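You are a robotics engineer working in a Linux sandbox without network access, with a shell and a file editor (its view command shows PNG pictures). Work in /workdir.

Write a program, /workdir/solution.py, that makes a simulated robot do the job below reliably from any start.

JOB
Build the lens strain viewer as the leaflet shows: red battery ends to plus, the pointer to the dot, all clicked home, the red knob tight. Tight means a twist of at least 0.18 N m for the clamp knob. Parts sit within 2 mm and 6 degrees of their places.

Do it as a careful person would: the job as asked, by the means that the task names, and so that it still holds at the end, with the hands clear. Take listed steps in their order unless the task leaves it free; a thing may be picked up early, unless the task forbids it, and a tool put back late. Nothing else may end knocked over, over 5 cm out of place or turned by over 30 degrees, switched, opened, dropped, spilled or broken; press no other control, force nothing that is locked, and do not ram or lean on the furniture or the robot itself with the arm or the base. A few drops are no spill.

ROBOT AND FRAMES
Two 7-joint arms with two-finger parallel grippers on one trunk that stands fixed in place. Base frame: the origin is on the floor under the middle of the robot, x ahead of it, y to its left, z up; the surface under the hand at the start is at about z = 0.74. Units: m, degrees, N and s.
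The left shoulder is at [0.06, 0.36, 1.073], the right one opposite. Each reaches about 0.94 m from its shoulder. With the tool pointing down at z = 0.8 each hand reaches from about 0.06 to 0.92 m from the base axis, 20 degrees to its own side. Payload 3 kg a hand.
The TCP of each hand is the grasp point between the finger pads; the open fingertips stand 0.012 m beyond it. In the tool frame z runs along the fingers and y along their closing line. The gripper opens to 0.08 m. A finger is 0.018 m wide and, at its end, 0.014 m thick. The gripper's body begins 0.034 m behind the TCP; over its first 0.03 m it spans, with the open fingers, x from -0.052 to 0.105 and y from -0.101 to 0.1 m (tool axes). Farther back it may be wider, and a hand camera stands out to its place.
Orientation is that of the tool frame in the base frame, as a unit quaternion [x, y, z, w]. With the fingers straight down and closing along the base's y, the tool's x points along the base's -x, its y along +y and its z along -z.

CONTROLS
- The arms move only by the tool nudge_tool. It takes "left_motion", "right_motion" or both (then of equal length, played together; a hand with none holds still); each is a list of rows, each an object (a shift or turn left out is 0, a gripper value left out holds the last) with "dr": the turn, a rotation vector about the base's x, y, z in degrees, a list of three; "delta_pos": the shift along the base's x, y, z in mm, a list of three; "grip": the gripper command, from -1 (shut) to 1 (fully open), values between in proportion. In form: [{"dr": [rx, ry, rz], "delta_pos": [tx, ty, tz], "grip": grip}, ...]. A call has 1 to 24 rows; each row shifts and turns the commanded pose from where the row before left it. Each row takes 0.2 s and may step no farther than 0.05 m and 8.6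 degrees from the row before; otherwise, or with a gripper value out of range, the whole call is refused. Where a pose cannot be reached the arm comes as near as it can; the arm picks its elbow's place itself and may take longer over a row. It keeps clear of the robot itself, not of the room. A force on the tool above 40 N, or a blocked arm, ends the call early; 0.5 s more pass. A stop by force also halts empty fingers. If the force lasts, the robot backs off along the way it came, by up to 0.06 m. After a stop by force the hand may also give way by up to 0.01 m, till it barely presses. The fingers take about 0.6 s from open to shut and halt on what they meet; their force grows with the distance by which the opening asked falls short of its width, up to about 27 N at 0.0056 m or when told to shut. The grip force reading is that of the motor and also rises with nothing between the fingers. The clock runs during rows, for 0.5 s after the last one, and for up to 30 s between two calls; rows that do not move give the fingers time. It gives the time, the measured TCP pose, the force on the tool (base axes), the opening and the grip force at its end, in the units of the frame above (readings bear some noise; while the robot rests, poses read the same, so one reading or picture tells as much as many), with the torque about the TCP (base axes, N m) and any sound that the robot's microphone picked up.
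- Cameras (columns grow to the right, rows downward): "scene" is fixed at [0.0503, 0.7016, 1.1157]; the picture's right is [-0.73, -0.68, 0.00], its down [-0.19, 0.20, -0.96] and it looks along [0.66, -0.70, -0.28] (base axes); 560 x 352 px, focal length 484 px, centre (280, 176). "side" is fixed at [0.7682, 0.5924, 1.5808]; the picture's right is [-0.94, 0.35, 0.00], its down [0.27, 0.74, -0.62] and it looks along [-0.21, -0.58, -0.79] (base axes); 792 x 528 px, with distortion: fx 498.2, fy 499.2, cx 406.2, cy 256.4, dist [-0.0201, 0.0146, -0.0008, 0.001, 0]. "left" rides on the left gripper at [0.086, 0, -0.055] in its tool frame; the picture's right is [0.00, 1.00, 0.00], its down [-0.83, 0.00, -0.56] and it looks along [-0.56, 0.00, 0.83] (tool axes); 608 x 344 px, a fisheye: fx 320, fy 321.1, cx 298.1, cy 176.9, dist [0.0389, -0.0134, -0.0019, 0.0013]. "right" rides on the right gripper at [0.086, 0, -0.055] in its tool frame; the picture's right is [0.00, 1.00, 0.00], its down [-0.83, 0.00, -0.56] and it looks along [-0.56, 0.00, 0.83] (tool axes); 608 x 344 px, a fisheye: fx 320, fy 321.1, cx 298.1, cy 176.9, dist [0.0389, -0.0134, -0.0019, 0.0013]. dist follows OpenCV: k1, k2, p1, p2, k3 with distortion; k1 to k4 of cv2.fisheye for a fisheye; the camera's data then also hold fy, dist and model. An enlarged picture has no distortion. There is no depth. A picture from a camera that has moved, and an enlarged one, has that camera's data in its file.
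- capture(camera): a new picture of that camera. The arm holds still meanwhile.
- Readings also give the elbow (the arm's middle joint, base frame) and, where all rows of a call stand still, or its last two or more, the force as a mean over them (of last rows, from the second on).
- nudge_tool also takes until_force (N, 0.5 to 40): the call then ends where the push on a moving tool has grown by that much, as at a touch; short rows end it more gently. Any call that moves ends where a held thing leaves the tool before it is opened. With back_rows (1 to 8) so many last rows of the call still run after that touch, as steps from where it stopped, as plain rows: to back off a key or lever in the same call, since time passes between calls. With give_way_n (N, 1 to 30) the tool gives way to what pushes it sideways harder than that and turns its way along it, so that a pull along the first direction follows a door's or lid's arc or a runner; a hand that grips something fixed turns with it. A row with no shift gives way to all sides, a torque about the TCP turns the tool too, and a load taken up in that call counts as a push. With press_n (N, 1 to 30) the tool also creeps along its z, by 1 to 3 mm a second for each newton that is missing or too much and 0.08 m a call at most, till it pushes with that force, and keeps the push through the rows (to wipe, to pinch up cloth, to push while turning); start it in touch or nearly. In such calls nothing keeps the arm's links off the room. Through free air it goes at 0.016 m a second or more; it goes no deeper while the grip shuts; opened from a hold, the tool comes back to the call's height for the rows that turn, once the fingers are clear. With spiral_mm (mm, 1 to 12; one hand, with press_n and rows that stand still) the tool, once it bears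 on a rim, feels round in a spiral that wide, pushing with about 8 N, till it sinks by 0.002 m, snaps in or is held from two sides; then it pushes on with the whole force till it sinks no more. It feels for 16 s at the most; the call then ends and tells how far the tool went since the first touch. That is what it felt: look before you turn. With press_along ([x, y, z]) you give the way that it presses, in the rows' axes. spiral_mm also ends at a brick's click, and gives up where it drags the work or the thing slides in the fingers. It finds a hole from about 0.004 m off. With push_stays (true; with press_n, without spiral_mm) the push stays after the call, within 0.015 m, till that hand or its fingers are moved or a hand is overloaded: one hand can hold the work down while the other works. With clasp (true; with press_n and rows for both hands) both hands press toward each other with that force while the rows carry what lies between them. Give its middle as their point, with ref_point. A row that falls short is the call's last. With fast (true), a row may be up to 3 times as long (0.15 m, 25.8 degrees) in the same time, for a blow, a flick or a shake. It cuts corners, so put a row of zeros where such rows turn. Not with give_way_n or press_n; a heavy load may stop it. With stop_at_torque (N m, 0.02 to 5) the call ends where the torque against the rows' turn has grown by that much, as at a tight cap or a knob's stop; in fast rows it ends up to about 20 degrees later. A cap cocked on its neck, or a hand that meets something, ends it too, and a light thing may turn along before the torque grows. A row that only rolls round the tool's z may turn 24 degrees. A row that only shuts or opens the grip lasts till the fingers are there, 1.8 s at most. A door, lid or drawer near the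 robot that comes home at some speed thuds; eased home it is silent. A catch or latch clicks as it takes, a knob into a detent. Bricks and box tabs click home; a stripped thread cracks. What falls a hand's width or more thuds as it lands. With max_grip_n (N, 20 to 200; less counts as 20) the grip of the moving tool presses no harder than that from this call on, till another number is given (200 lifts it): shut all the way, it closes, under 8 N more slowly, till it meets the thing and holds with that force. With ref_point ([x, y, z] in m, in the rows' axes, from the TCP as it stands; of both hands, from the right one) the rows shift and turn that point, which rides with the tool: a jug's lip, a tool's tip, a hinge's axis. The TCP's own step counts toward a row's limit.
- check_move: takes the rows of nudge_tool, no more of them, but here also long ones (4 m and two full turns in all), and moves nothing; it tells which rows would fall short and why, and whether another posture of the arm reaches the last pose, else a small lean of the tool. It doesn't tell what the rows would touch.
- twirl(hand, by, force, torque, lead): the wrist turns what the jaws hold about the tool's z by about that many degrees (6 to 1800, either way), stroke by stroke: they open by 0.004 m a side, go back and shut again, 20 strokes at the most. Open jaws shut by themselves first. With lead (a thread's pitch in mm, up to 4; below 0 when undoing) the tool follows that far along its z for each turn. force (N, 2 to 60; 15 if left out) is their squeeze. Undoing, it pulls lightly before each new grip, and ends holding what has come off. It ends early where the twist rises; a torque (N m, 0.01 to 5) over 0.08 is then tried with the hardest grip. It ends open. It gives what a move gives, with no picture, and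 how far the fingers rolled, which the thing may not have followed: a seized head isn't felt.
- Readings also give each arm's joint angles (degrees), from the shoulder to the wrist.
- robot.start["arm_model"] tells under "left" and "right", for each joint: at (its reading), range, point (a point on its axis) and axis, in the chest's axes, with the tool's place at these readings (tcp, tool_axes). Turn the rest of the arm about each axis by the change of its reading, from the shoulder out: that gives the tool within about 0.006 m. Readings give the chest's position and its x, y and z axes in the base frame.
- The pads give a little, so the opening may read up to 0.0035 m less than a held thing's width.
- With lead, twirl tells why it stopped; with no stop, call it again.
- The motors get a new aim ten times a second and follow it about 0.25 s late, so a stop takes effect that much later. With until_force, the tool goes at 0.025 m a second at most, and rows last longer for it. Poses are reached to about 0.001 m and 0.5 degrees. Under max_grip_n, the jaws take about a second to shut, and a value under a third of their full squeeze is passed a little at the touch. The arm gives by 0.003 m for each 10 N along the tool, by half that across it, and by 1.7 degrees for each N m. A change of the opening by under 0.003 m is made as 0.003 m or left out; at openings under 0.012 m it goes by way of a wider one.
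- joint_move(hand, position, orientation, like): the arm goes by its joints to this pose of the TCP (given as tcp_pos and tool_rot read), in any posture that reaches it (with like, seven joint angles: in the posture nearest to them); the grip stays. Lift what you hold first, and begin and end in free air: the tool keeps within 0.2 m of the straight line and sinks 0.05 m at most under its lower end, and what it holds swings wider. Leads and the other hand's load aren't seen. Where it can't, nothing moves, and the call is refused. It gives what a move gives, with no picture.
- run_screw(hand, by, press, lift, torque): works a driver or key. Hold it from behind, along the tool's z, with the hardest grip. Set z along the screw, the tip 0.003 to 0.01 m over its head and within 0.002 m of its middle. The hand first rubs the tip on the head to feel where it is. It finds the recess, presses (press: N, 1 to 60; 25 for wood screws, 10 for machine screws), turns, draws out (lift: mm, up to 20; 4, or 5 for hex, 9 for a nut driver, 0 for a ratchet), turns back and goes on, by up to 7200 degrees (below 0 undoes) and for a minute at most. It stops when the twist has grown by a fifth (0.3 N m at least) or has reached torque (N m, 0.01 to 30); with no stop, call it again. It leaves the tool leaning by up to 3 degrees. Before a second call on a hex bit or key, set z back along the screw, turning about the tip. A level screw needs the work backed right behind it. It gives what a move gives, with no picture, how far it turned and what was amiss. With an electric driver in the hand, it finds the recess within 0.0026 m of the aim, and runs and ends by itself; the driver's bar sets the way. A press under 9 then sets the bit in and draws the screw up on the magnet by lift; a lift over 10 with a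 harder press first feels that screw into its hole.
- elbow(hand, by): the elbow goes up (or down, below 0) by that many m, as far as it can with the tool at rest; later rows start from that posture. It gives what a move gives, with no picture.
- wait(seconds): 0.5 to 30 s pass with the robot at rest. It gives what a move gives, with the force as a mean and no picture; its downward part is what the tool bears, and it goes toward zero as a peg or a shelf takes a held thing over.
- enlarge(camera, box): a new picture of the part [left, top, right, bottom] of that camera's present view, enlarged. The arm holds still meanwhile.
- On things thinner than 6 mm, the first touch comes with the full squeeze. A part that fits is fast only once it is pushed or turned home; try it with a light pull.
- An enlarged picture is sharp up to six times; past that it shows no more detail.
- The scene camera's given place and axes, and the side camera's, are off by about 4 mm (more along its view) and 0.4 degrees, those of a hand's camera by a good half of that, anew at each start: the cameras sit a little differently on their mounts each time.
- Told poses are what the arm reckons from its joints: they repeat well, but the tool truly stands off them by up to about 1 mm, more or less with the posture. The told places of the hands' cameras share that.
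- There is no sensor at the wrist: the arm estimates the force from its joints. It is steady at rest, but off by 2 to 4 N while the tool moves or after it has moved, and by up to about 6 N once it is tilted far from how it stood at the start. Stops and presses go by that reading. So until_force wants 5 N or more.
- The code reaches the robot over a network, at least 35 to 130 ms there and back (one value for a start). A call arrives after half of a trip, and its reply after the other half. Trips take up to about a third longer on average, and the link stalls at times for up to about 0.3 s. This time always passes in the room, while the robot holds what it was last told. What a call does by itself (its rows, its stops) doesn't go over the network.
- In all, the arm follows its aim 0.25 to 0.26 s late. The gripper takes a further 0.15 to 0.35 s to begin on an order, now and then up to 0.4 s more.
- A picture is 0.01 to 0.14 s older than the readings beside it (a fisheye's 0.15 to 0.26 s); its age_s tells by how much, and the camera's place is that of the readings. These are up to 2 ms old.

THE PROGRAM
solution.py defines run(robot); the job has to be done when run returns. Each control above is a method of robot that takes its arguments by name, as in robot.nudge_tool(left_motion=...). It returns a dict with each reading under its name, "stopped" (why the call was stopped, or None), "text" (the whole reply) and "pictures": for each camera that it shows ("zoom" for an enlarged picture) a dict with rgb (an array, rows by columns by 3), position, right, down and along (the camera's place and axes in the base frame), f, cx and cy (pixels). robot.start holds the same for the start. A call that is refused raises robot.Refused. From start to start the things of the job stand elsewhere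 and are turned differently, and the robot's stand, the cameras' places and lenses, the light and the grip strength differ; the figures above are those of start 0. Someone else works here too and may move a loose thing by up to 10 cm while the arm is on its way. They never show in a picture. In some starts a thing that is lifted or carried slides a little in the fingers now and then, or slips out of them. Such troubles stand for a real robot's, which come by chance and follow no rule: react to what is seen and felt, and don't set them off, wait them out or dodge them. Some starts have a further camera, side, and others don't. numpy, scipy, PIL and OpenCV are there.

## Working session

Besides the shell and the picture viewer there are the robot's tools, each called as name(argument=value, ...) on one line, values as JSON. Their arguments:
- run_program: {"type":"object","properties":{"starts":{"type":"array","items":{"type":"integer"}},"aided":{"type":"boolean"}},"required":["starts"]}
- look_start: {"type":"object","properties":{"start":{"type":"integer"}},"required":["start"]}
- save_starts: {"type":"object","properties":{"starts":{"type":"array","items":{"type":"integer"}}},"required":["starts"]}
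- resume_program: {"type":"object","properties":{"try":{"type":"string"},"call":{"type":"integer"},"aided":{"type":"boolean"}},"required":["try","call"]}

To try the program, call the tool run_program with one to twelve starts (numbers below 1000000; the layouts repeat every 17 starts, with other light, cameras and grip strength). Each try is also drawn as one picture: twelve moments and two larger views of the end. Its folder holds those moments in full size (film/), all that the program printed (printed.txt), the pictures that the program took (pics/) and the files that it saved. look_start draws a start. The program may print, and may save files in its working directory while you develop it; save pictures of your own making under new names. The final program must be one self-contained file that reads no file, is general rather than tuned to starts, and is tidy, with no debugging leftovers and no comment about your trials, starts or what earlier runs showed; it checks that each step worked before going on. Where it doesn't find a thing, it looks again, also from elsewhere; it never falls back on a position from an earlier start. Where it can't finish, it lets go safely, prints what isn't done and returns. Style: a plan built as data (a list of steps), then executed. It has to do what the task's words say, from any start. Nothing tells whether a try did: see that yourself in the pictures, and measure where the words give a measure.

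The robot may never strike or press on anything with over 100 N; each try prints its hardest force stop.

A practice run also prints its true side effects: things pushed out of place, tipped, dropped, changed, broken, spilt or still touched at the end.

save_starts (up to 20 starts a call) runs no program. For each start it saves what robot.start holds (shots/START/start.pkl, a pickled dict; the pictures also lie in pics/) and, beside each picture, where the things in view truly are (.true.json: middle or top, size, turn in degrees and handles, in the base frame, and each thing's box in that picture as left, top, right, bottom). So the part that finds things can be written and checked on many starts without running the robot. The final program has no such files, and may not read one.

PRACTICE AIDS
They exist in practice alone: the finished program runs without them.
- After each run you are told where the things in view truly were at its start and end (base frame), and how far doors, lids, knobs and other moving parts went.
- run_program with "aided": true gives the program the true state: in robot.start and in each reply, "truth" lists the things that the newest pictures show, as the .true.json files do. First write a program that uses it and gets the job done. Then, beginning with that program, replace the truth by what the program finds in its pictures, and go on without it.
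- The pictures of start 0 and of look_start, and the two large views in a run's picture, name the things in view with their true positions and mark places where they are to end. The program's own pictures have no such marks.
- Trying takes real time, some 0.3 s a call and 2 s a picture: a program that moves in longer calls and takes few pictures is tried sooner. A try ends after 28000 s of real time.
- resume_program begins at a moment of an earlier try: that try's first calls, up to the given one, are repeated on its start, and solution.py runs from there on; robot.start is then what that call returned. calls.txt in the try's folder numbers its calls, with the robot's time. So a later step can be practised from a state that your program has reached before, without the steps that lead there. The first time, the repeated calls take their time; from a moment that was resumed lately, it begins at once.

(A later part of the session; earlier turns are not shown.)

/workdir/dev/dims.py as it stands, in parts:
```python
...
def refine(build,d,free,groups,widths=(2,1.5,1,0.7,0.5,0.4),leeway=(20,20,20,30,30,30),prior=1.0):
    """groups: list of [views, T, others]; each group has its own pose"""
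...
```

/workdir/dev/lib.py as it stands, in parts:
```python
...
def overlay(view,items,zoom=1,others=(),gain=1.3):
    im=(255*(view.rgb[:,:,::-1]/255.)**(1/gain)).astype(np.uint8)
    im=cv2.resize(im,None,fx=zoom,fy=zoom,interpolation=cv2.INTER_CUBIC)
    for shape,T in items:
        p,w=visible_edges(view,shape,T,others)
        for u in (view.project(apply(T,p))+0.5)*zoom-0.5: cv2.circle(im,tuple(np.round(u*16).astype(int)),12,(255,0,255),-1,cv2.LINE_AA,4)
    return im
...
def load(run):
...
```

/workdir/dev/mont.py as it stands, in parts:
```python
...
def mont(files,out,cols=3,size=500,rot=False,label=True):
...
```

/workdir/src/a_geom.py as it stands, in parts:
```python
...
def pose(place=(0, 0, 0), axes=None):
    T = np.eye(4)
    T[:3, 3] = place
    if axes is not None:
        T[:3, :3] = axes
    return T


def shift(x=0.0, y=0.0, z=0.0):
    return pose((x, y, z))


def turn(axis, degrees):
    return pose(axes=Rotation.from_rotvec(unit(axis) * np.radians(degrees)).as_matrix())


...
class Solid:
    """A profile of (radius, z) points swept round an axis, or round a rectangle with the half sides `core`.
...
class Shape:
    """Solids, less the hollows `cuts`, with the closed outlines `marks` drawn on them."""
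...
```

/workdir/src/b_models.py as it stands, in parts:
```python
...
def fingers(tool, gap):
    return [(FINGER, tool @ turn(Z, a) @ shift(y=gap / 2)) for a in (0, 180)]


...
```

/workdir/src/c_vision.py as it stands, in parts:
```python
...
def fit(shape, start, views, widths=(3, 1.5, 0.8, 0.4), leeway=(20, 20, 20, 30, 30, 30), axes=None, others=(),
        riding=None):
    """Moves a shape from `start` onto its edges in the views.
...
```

View /workdir/pics/m.png

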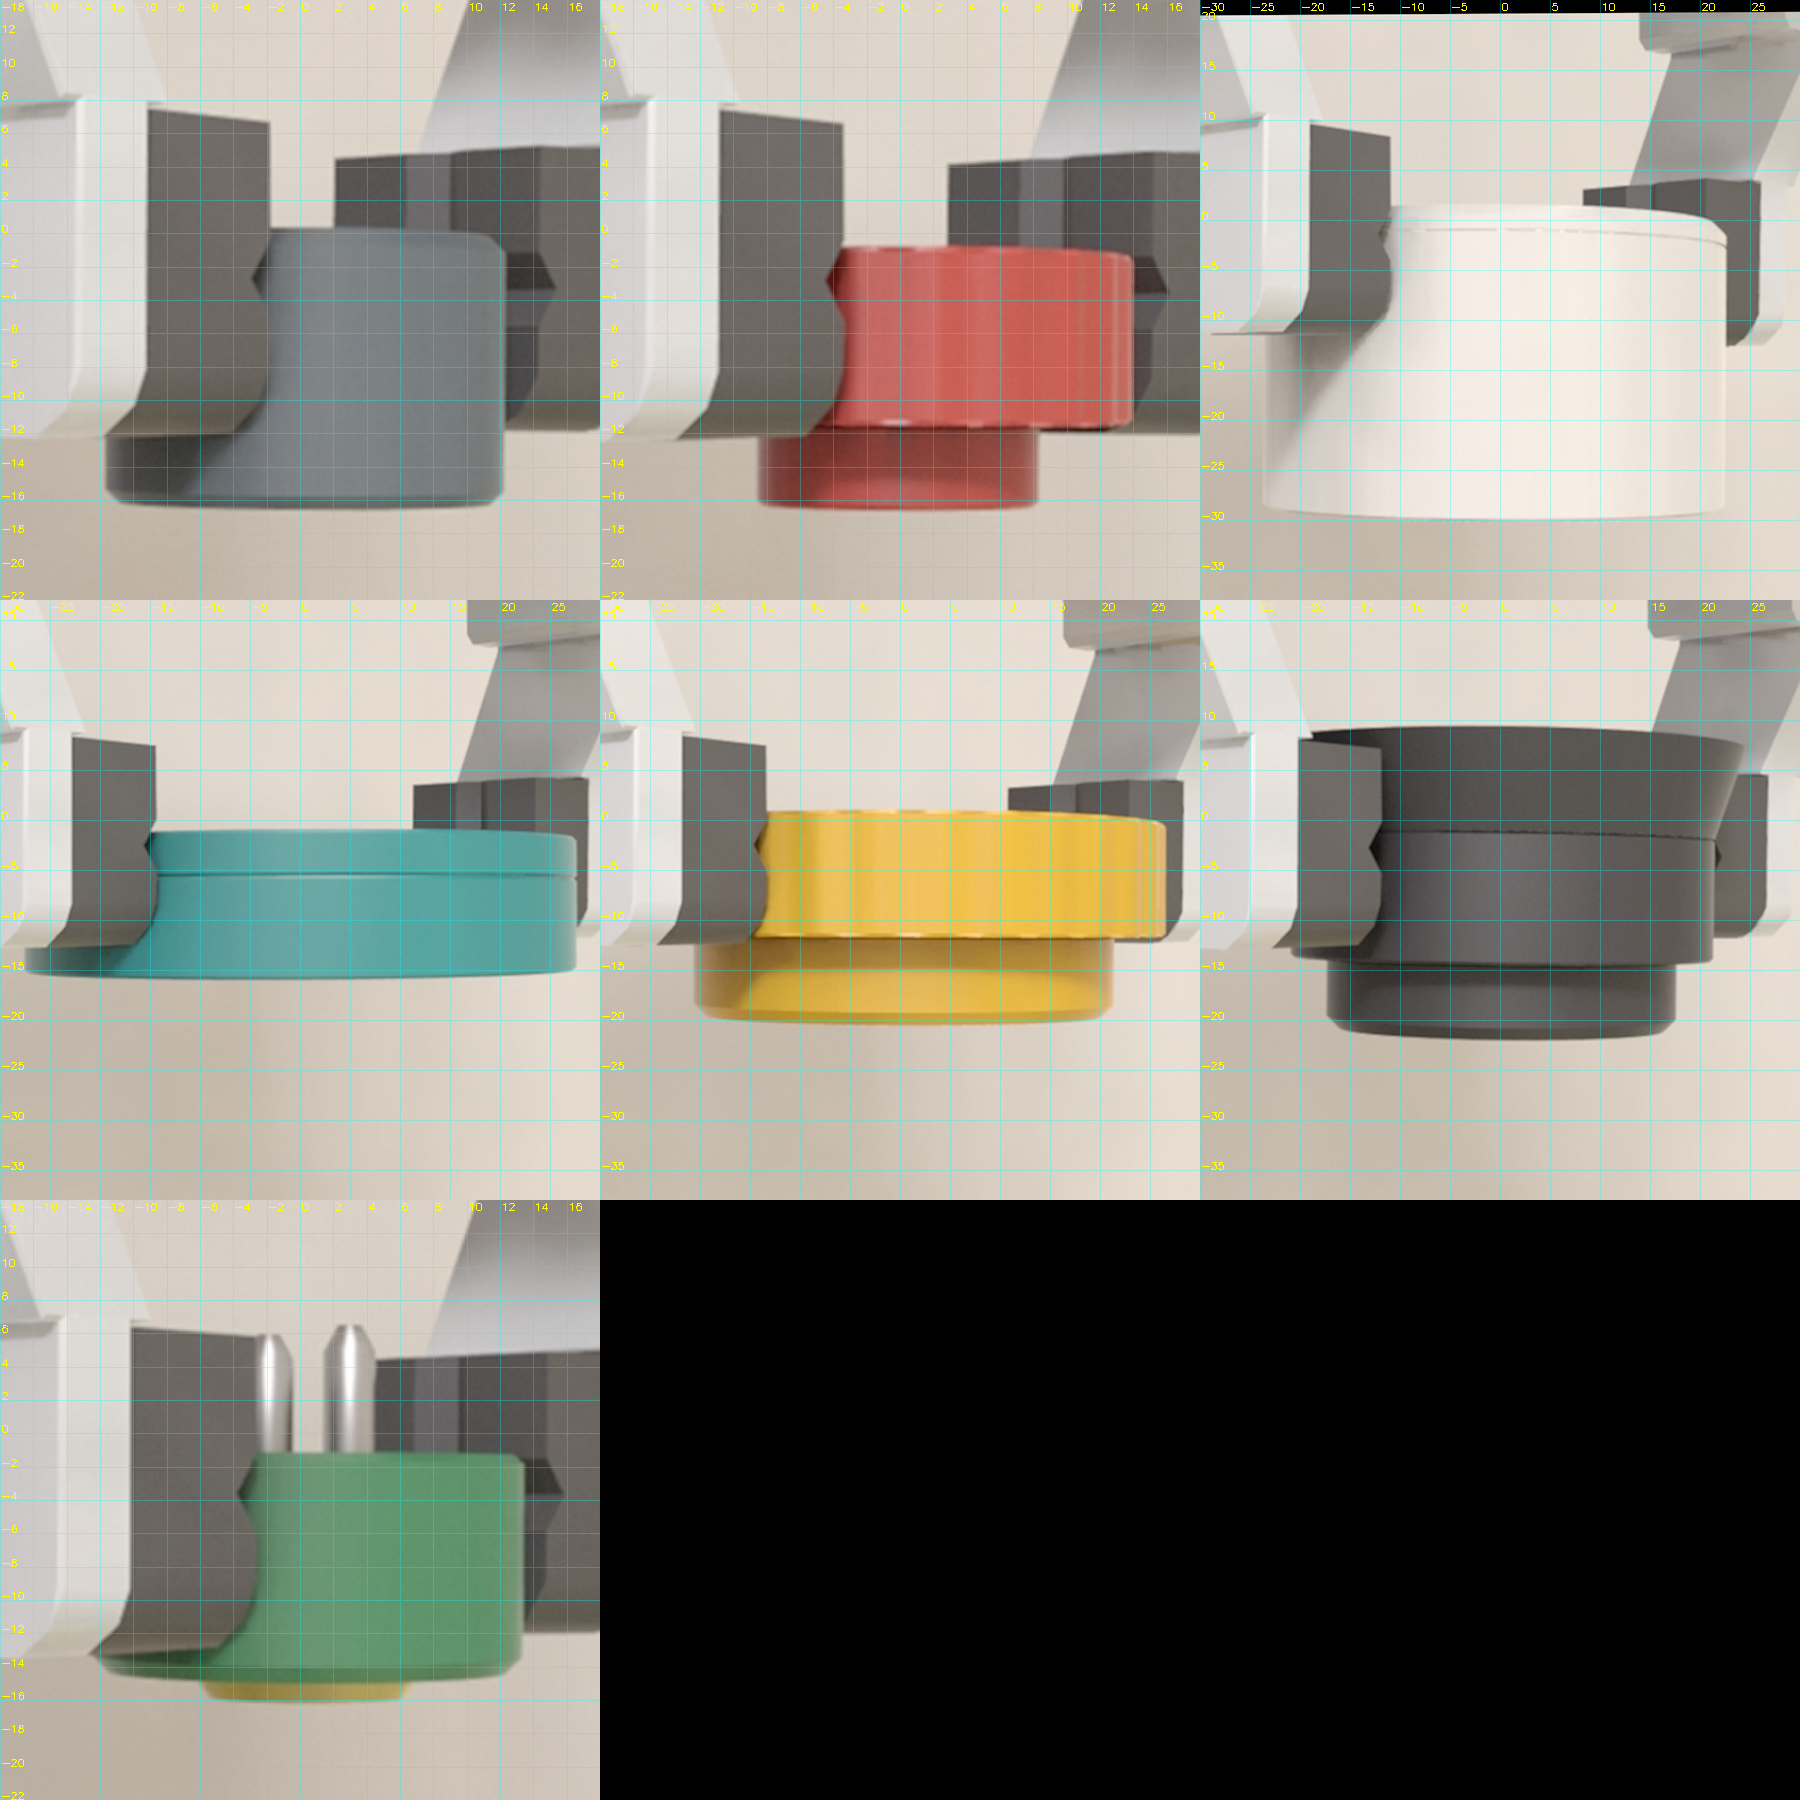

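```bash
cd /workdir && cat > dev/pfit.py <<'E'
from dims import *
def O(d): return type('o',(),d)
def dimmer(d):
    g=O(d); return Shape([Solid([(0,0),(g.r-g.c0,0),(g.r,g.c0),(g.r,g.h-g.c1),(g.r-g.c1,g.h),(0,g.h)],lines=())],step=1)
def clamp(d):
    g=O(d); return Shape([Solid([(g.ri,5),(g.ri,0),(g.r0,0),(g.r0,g.z0),(g.r,g.z0),(g.r,g.h),(g.ri,g.h),(g.ri,5)],lines=(1,6))],step=1)
def cup(d):
    g=O(d); return Shape([Solid([(0,g.h-2),(g.ri,g.h-2),(g.ri,g.c0),(g.ri+g.c0,0),(g.r,0),(g.r,g.h-g.c1),(g.r-g.c1,g.h),(0,g.h)],lines=())],step=1)
def teal(d):
    g=O(d); return Shape([Solid([(0,g.zf),(g.rt,g.zf),(g.rt,g.zs),(g.ri,g.zs),(g.ri,g.c0),(g.ri+g.c0,0),(g.r,0),(g.r,g.h),(g.rt,g.h),(g.rt,g.zf+.6),(0,g.zf+.6)],lines=(1,9))],step=1)
def yellow(d):
    g=O(d); return Shape([Solid([(0,g.zf),(g.ri,g.zf),(g.ri,0),(g.r0-g.c0,0),(g.r0,g.c0),(g.r0,g.z0),(g.r,g.z0),(g.r,g.h),(g.rt+g.c1,g.h),(g.rt,g.h-g.c1),(g.rt,g.zf+.6),(0,g.zf+.6)],lines=(1,10))],step=1)
def eye(d):
    g=O(d); return Shape([Solid([(0,g.zf),(g.ri,g.zf),(g.ri,0),(g.r0-g.c0,0),(g.r0,g.c0),(g.r0,g.z0),(g.r,g.z0),(g.r,g.z1),(g.r2,g.h),(g.r3,g.h),(g.rt,g.z2),(g.rt,g.zg),(0,g.zg)],lines=(1,11))],step=1)
def lamp(d):
    g=O(d); return Shape([Solid([(0,0),(g.r-g.c0,0),(g.r,g.c0),(g.r,g.h-g.c1),(g.r-g.c1,g.h),(g.rl,g.h),(g.rl-.8,g.h+g.hl),(0,g.h+g.hl)],lines=(5,))]+[Solid([(0,-g.pl),(g.pr-.8,-g.pl),(g.pr,1.5-g.pl),(g.pr,0),(0,0)],at=shift(0,s*g.py)) for s in(-1,1)],step=1)
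P={'dimmer knob':(dimmer,dict(r=12,h=16,c0=.8,c1=.8),16.3),
'clamp knob':(clamp,dict(ri=3.2,r0=8.5,z0=4.8,r=14,h=15),16.2),
'diffuser cup':(cup,dict(ri=19.5,c0=1,r=23,h=28,c1=1.5),29),
'teal filter ring':(teal,dict(zf=10.5,rt=19,zs=9,ri=23.4,c0=1,r=27.5,h=13),15),
'yellow filter ring':(yellow,dict(zf=3,ri=17.7,r0=21,c0=1,z0=8,r=26,h=19,rt=17.7,c1=1),19.5),
'eyepiece':(eye,dict(zf=10,ri=14,r0=17.3,c0=1,z0=7,r=21,z1=19,r2=24,h=28,r3=22,rt=14,z2=16,zg=12),21),
'lamp module':(lamp,dict(r=13,h=13,c0=.5,c1=1,rl=6.5,hl=1.8,pl=7.5,pr=1.5,py=6),1.3)}
if __name__=='__main__':
    V=load('009'); ims=[]
    for name in sys.argv[1:] or P:
        build,d,z=P[name]; groups=[]
        for v in V:
            if v.tag.split(' ',1)[-1]==name:
                p,q,g=v.other['right']; T=pose(np.array(p)*1000,Rotation.from_quat(q).as_matrix())
                if v.tag.startswith('pre'): T=T@shift(z=50)
                else: v.hand=fingers(T,g*1000)
                B=T@shift(z=z)@(turn(X,180) if name!='lamp module' else turn(Z,-70))
                groups.append([[v],B,()])
        if name=='lamp module':
            for g in groups:
                g[1]=max((fit(build(d),g[1]@turn(Z,a),g[0],(2,1,.5),(3,3,3,3,3,30)) for a in range(0,180,30)),key=lambda r:r[1])[0]
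        print(name); d=refine(build,d,list(d),groups,widths=(2,1.5,1,.7,.5,.4,.4),leeway=(3,3,1,3,3,30))
        ims+=[overlay(g[0][0],[(build(d),g[1])],gain=1.8) for g in groups if not g[0][0].tag.startswith('side ')]
    mont(ims,'/workdir/pics/m.png',4,480)
E
cd dev && python pfit.py 'dimmer knob' 'clamp knob' 'diffuser cup' 'lamp module' | grep -v share
```

```text
dimmer knob
{'r': 11.53, 'h': 15.41, 'c0': 0.7, 'c1': 0.95}
clamp knob
{'ri': 3.0, 'r0': 7.83, 'z0': 4.58, 'r': 12.51, 'h': 13.7}
diffuser cup
{'ri': 19.03, 'c0': 2.04, 'r': 22.2, 'h': 26.92, 'c1': 1.35}
lamp module
{'r': 10.75, 'h': 10.96, 'c0': 0.46, 'c1': 1.11, 'rl': 5.82, 'hl': 1.13, 'pl': 6.65, 'pr': 1.13, 'py': 4.9}
```

View /workdir/pics/m.png

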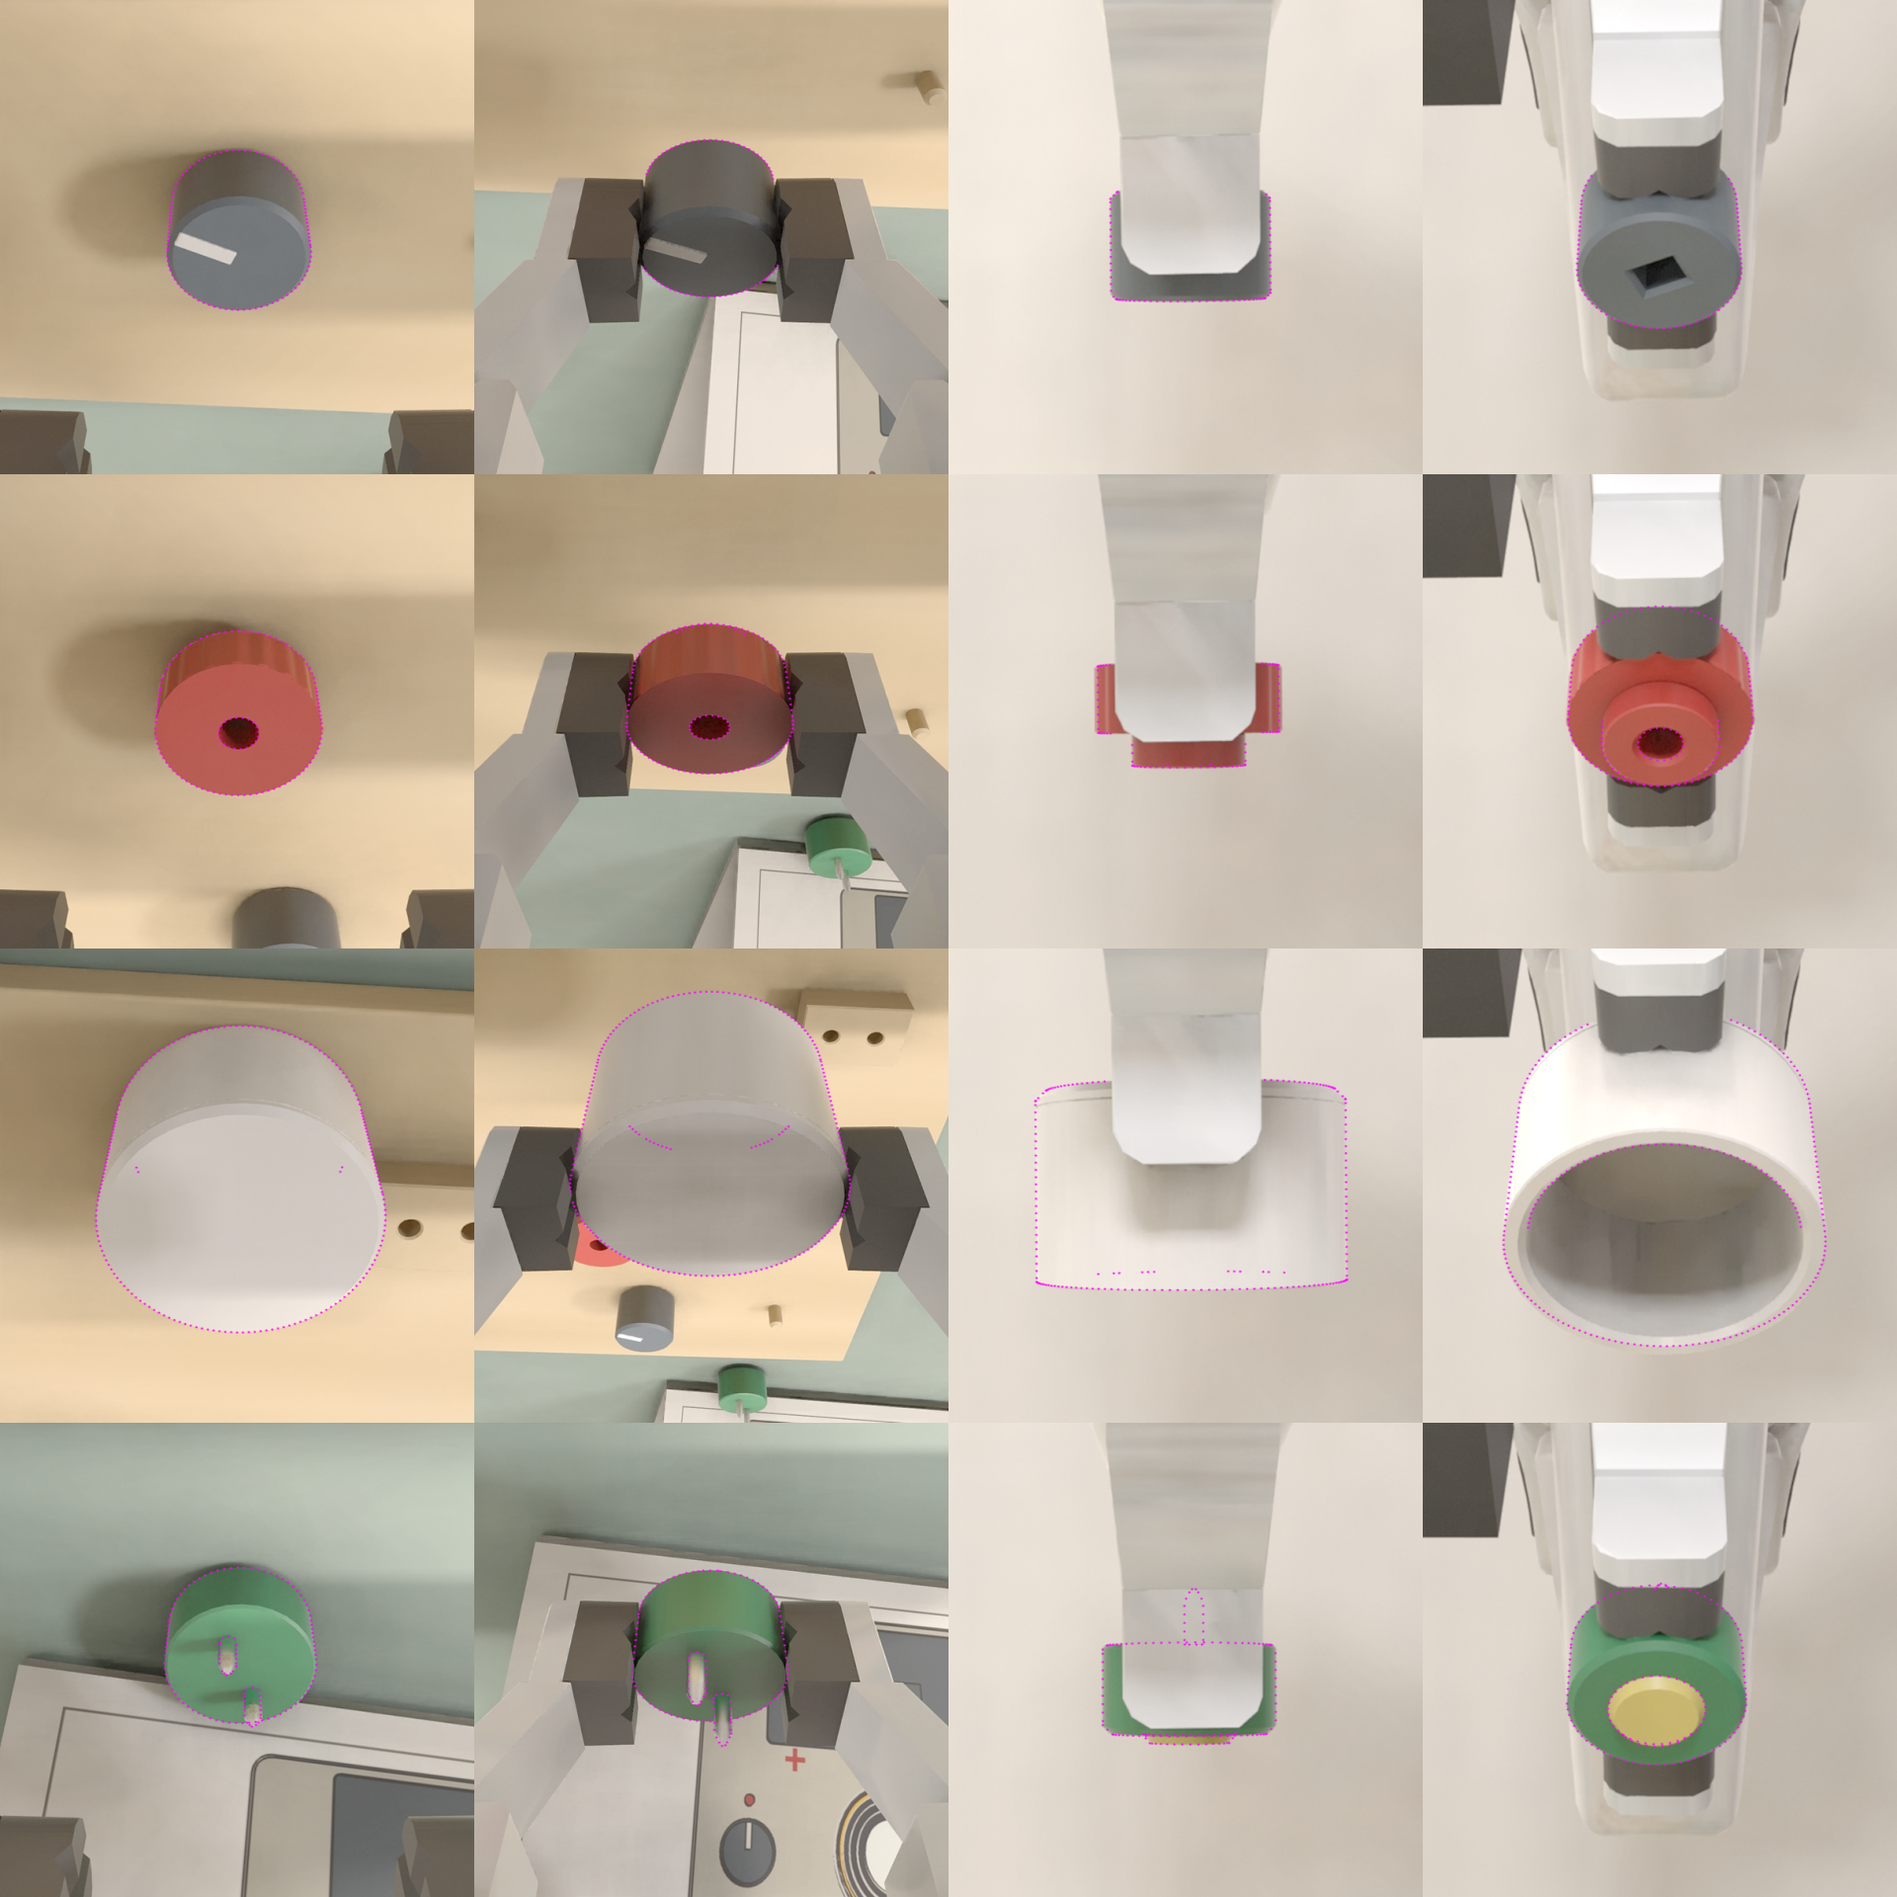

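```bash
cd /workdir/dev && sed -i "s/d=refine(build,d,list(d),groups/d=refine(build,d,[k for k in d if k!=('r2' if name=='eyepiece' else 'r')],groups/" pfit.py && python pfit.py 'dimmer knob' 'clamp knob' 'diffuser cup' 'lamp module' | grep -v share;  python pfit.py 'teal filter ring' 'yellow filter ring' 'eyepiece' | grep -v share
```

```text
dimmer knob
{'r': 12.0, 'h': 16.05, 'c0': 0.76, 'c1': 0.98}
clamp knob
{'ri': 3.37, 'r0': 8.77, 'z0': 5.11, 'r': 14.0, 'h': 15.34}
diffuser cup
{'ri': 19.7, 'c0': 2.16, 'r': 23.0, 'h': 27.89, 'c1': 1.35}
lamp module
{'r': 13.0, 'h': 13.23, 'c0': 0.54, 'c1': 1.37, 'rl': 6.99, 'hl': 1.33, 'pl': 7.85, 'pr': 1.36, 'py': 5.92}
teal filter ring
{'zf': 10.24, 'rt': 19.09, 'zs': 8.88, 'ri': 23.67, 'c0': 1.04, 'r': 27.5, 'h': 12.87}
yellow filter ring
{'zf': 3.72, 'ri': 18.05, 'r0': 21.09, 'c0': 1.78, 'z0': 8.01, 'r': 26.0, 'h': 19.0, 'rt': 18.59, 'c1': 0.98}
eyepiece
{'zf': 11.02, 'ri': 13.83, 'r0': 17.45, 'c0': 1.16, 'z0': 7.03, 'r': 20.95, 'z1': 18.58, 'r2': 24.0, 'h': 27.94, 'r3': 21.0, 'rt': 13.98, 'z2': 18.85, 'zg': 15.95}
```

View /workdir/pics/m.png

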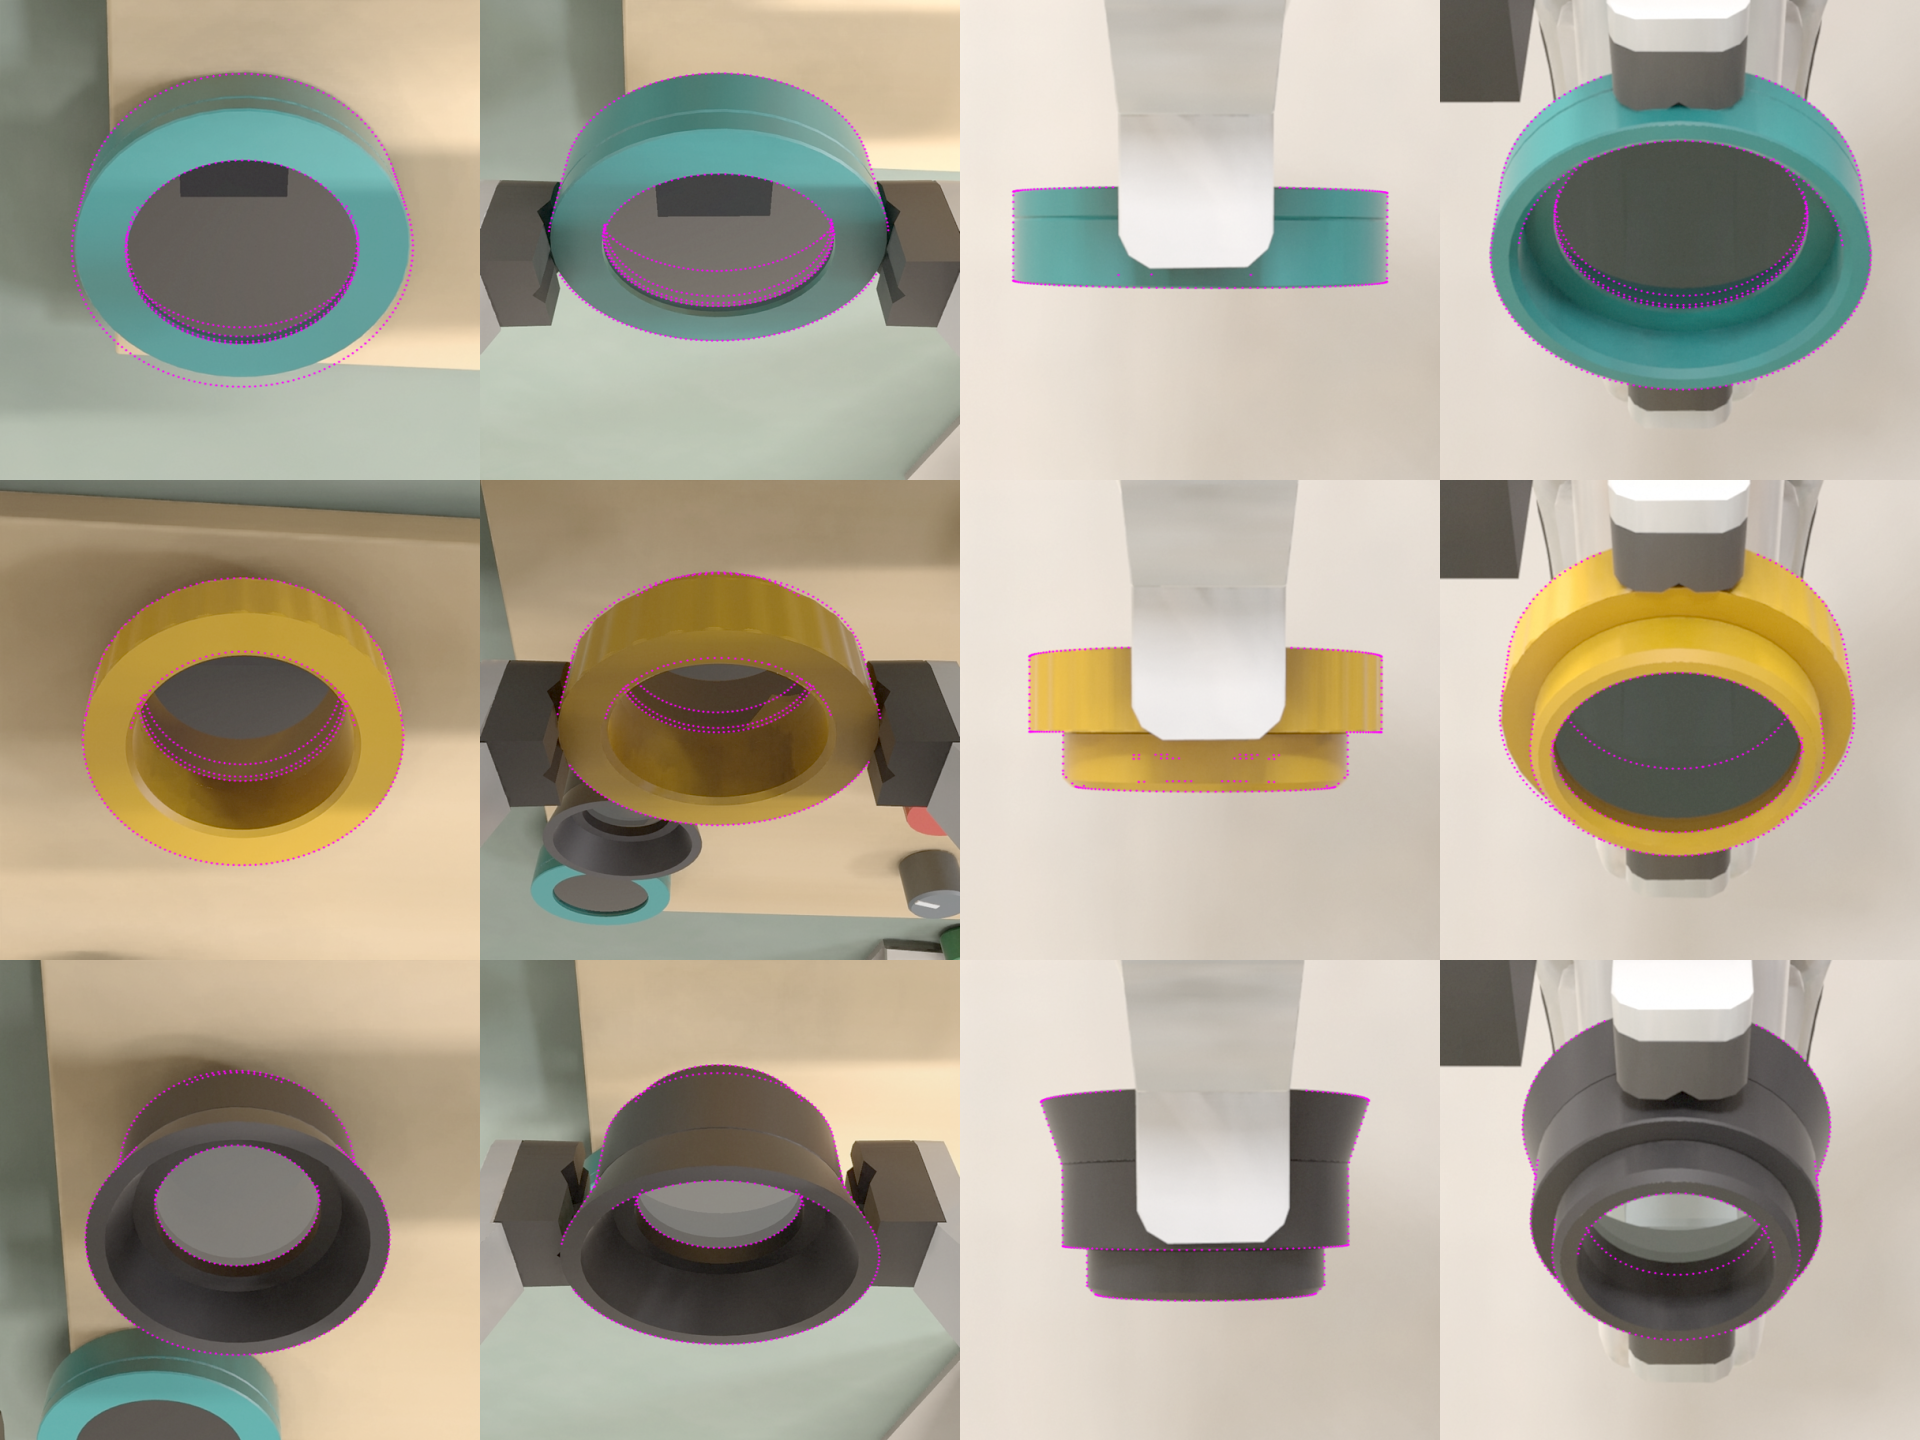

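```bash
cd /workdir
python - <<'E'
import pickle,numpy as np
for s in (9,13,2):
    d=pickle.load(open(f'shots/{s}/start.pkl','rb'))
    import json,glob
    T={}
    for f in glob.glob(f'shots/{s}/pics/*.true.json'):
        j=json.load(open(f))
        for t in (j if isinstance(j,list) else j.get('things',j)):
            T[(t['name'],tuple(t.get('centre',t.get('top',[]))))]=t
    print(s)
    for t in T.values(): print('  ',{k:v for k,v in t.items() if k!='box'})
E
```

```text
9
   {'name': 'diffuser cup', 'centre': [0.436, -0.214, 0.766], 'size': [0.046, 0.046, 0.028], 'yaw': -91.0, 'tilt': 0, 'foot_top_z': [0.752, 0.78]}
   {'name': 'teal filter ring', 'centre': [0.454, -0.339, 0.758], 'size': [0.055, 0.055, 0.013], 'yaw': -135.0, 'tilt': 0, 'foot_top_z': [0.752, 0.765]}
   {'name': 'filter arm', 'centre': [0.617, 0.314, 0.771], 'size': [0.11, 0.056, 0.024], 'yaw': -92.0, 'tilt': 0, 'foot_top_z': [0.759, 0.783]}
   {'name': 'yellow filter ring', 'centre': [0.55, -0.387, 0.758], 'size': [0.052, 0.052, 0.019], 'yaw': -177.0, 'tilt': 31, 'foot_top_z': [0.736, 0.781]}
   {'name': 'eyepiece', 'centre': [0.576, -0.187, 0.766], 'size': [0.048, 0.048, 0.028], 'yaw': -7.0, 'tilt': 0, 'foot_top_z': [0.752, 0.78]}
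   {'name': 'battery', 'centre': [0.421, 0.364, 0.759], 'size': [0.05, 0.014, 0.015], 'yaw': 147.0, 'tilt': 9, 'foot_top_z': [0.751, 0.767]}
   {'name': 'battery', 'centre': [0.516, 0.182, 0.759], 'size': [0.05, 0.014, 0.015], 'yaw': -178.0, 'tilt': 9, 'foot_top_z': [0.751, 0.767]}
   {'name': 'battery cover', 'centre': [0.526, 0.273, 0.761], 'size': [0.118, 0.056, 0.018], 'yaw': -101.0, 'tilt': 0, 'foot_top_z': [0.752, 0.769]}
   {'name': 'lamp module', 'centre': [0.654, -0.35, 0.763], 'size': [0.026, 0.026, 0.022], 'yaw': 135.0, 'tilt': 0, 'foot_top_z': [0.752, 0.774]}
   {'name': 'square column', 'centre': [0.608, 0.192, 0.821], 'size': [0.024, 0.024, 0.135], 'yaw': -92.0, 'tilt': 0, 'foot_top_z': [0.754, 0.889]}
   {'name': 'clamp knob', 'centre': [0.502, -0.193, 0.759], 'size': [0.028, 0.028, 0.015], 'yaw': 171.0, 'tilt': 0, 'foot_top_z': [0.752, 0.767]}
   {'name': 'dimmer knob', 'centre': [0.651, -0.213, 0.76], 'size': [0.024, 0.024, 0.016], 'yaw': -105.0, 'tilt': 0, 'foot_top_z': [0.752, 0.768]}
   {'name': 'left strain viewer parts board', 'centre': [0.541, 0.274, 0.755], 'size': [0.25, 0.25, 0.03], 'yaw': -92.0, 'tilt': 0, 'foot_top_z': [0.74, 0.77]}
   {'name': 'viewer housing', 'centre': [0.579, 0.005, 0.764], 'size': [0.18, 0.138, 0.048], 'yaw': -90.0, 'tilt': 0, 'foot_top_z': [0.74, 0.788]}
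   {'name': 'right strain viewer parts board', 'centre': [0.55, -0.254, 0.75], 'size': [0.25, 0.25, 0.02], 'yaw': -91.0, 'tilt': 0, 'foot_top_z': [0.74, 0.76]}
   {'name': 'strain viewer leaflet', 'centre': [0.882, -0.069, 0.873], 'size': [0.42, 0.193, 0.265], 'yaw': -106.0, 'tilt': 0, 'foot_top_z': [0.74, 1.005]}
13
   {'name': 'diffuser cup', 'centre': [0.409, -0.288, 0.766], 'size': [0.046, 0.046, 0.028], 'yaw': -69.0, 'tilt': 0, 'foot_top_z': [0.752, 0.78]}
   {'name': 'teal filter ring', 'centre': [0.519, -0.318, 0.758], 'size': [0.055, 0.055, 0.013], 'yaw': 79.0, 'tilt': 0, 'foot_top_z': [0.752, 0.765]}
   {'name': 'filter arm', 'centre': [0.513, 0.372, 0.771], 'size': [0.11, 0.056, 0.024], 'yaw': -96.0, 'tilt': 0, 'foot_top_z': [0.759, 0.783]}
   {'name': 'yellow filter ring', 'centre': [0.451, -0.194, 0.761], 'size': [0.052, 0.052, 0.019], 'yaw': 26.0, 'tilt': 0, 'foot_top_z': [0.752, 0.771]}
   {'name': 'eyepiece', 'centre': [0.571, -0.149, 0.76], 'size': [0.048, 0.048, 0.028], 'yaw': -90.0, 'tilt': 29, 'foot_top_z': [0.734, 0.786]}
   {'name': 'battery', 'centre': [0.557, 0.23, 0.747], 'size': [0.05, 0.014, 0.015], 'yaw': 86.0, 'tilt': 0, 'foot_top_z': [0.74, 0.754]}
   {'name': 'battery', 'centre': [0.443, 0.247, 0.759], 'size': [0.05, 0.014, 0.015], 'yaw': 34.0, 'tilt': 0, 'foot_top_z': [0.752, 0.766]}
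   {'name': 'battery cover', 'centre': [0.317, 0.282, 0.761], 'size': [0.118, 0.056, 0.018], 'yaw': -28.0, 'tilt': 0, 'foot_top_z': [0.752, 0.769]}
   {'name': 'lamp module', 'centre': [0.345, -0.16, 0.764], 'size': [0.026, 0.026, 0.022], 'yaw': -80.0, 'tilt': 0, 'foot_top_z': [0.753, 0.775]}
   {'name': 'square column', 'centre': [0.494, 0.252, 0.821], 'size': [0.024, 0.024, 0.135], 'yaw': -96.0, 'tilt': 0, 'foot_top_z': [0.754, 0.889]}
   {'name': 'clamp knob', 'centre': [0.432, -0.107, 0.759], 'size': [0.028, 0.028, 0.015], 'yaw': 40.0, 'tilt': 0, 'foot_top_z': [0.752, 0.767]}
   {'name': 'dimmer knob', 'centre': [0.404, -0.35, 0.76], 'size': [0.024, 0.024, 0.016], 'yaw': 177.0, 'tilt': 0, 'foot_top_z': [0.752, 0.768]}
   {'name': 'strain viewer leaflet', 'centre': [0.719, -0.006, 0.873], 'size': [0.42, 0.193, 0.265], 'yaw': -94.0, 'tilt': 0, 'foot_top_z': [0.74, 1.005]}
   {'name': 'right strain viewer parts board', 'centre': [0.444, -0.229, 0.75], 'size': [0.25, 0.25, 0.02], 'yaw': -80.0, 'tilt': 0, 'foot_top_z': [0.74, 0.76]}
   {'name': 'left strain viewer parts board', 'centre': [0.434, 0.339, 0.755], 'size': [0.25, 0.25, 0.03], 'yaw': -96.0, 'tilt': 0, 'foot_top_z': [0.74, 0.77]}
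   {'name': 'viewer housing', 'centre': [0.479, 0.055, 0.764], 'size': [0.18, 0.138, 0.048], 'yaw': -90.0, 'tilt': 0, 'foot_top_z': [0.74, 0.788]}
2
   {'name': 'diffuser cup', 'centre': [0.484, -0.28, 0.766], 'size': [0.046, 0.046, 0.028], 'yaw': -83.0, 'tilt': 0, 'foot_top_z': [0.752, 0.78]}
   {'name': 'teal filter ring', 'centre': [0.684, -0.302, 0.758], 'size': [0.055, 0.055, 0.013], 'yaw': 110.0, 'tilt': 0, 'foot_top_z': [0.752, 0.765]}
   {'name': 'filter arm', 'centre': [0.629, 0.385, 0.771], 'size': [0.11, 0.056, 0.024], 'yaw': -81.0, 'tilt': 0, 'foot_top_z': [0.759, 0.783]}
   {'name': 'yellow filter ring', 'centre': [0.466, -0.152, 0.758], 'size': [0.052, 0.052, 0.019], 'yaw': -170.0, 'tilt': 31, 'foot_top_z': [0.733, 0.783]}
   {'name': 'eyepiece', 'centre': [0.559, -0.331, 0.766], 'size': [0.048, 0.048, 0.028], 'yaw': -139.0, 'tilt': 0, 'foot_top_z': [0.752, 0.78]}
   {'name': 'battery', 'centre': [0.468, 0.324, 0.759], 'size': [0.05, 0.014, 0.015], 'yaw': -6.0, 'tilt': 0, 'foot_top_z': [0.752, 0.766]}
   {'name': 'battery', 'centre': [0.502, 0.216, 0.759], 'size': [0.05, 0.014, 0.015], 'yaw': 44.0, 'tilt': 0, 'foot_top_z': [0.752, 0.766]}
   {'name': 'battery cover', 'centre': [0.529, 0.451, 0.761], 'size': [0.118, 0.056, 0.018], 'yaw': 84.0, 'tilt': 0, 'foot_top_z': [0.752, 0.769]}
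   {'name': 'lamp module', 'centre': [0.72, -0.161, 0.763], 'size': [0.026, 0.026, 0.022], 'yaw': -149.0, 'tilt': 0, 'foot_top_z': [0.752, 0.774]}
   {'name': 'square column', 'centre': [0.642, 0.263, 0.821], 'size': [0.024, 0.024, 0.135], 'yaw': -81.0, 'tilt': 0, 'foot_top_z': [0.754, 0.889]}
   {'name': 'clamp knob', 'centre': [0.638, -0.119, 0.759], 'size': [0.028, 0.028, 0.015], 'yaw': -112.0, 'tilt': 0, 'foot_top_z': [0.752, 0.767]}
   {'name': 'dimmer knob', 'centre': [0.543, -0.123, 0.76], 'size': [0.024, 0.024, 0.016], 'yaw': 76.0, 'tilt': 0, 'foot_top_z': [0.752, 0.768]}
   {'name': 'left strain viewer parts board', 'centre': [0.561, 0.332, 0.755], 'size': [0.25, 0.25, 0.03], 'yaw': -81.0, 'tilt': 0, 'foot_top_z': [0.74, 0.77]}
   {'name': 'right strain viewer parts board', 'centre': [0.588, -0.221, 0.75], 'size': [0.25, 0.25, 0.02], 'yaw': -101.0, 'tilt': 0, 'foot_top_z': [0.74, 0.76]}
   {'name': 'viewer housing', 'centre': [0.629, 0.055, 0.764], 'size': [0.18, 0.138, 0.048], 'yaw': -90.0, 'tilt': 0, 'foot_top_z': [0.74, 0.788]}
   {'name': 'strain viewer leaflet', 'centre': [0.916, 0.104, 0.873], 'size': [0.42, 0.193, 0.265], 'yaw': -72.0, 'tilt': 0, 'foot_top_z': [0.74, 1.005]}
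```

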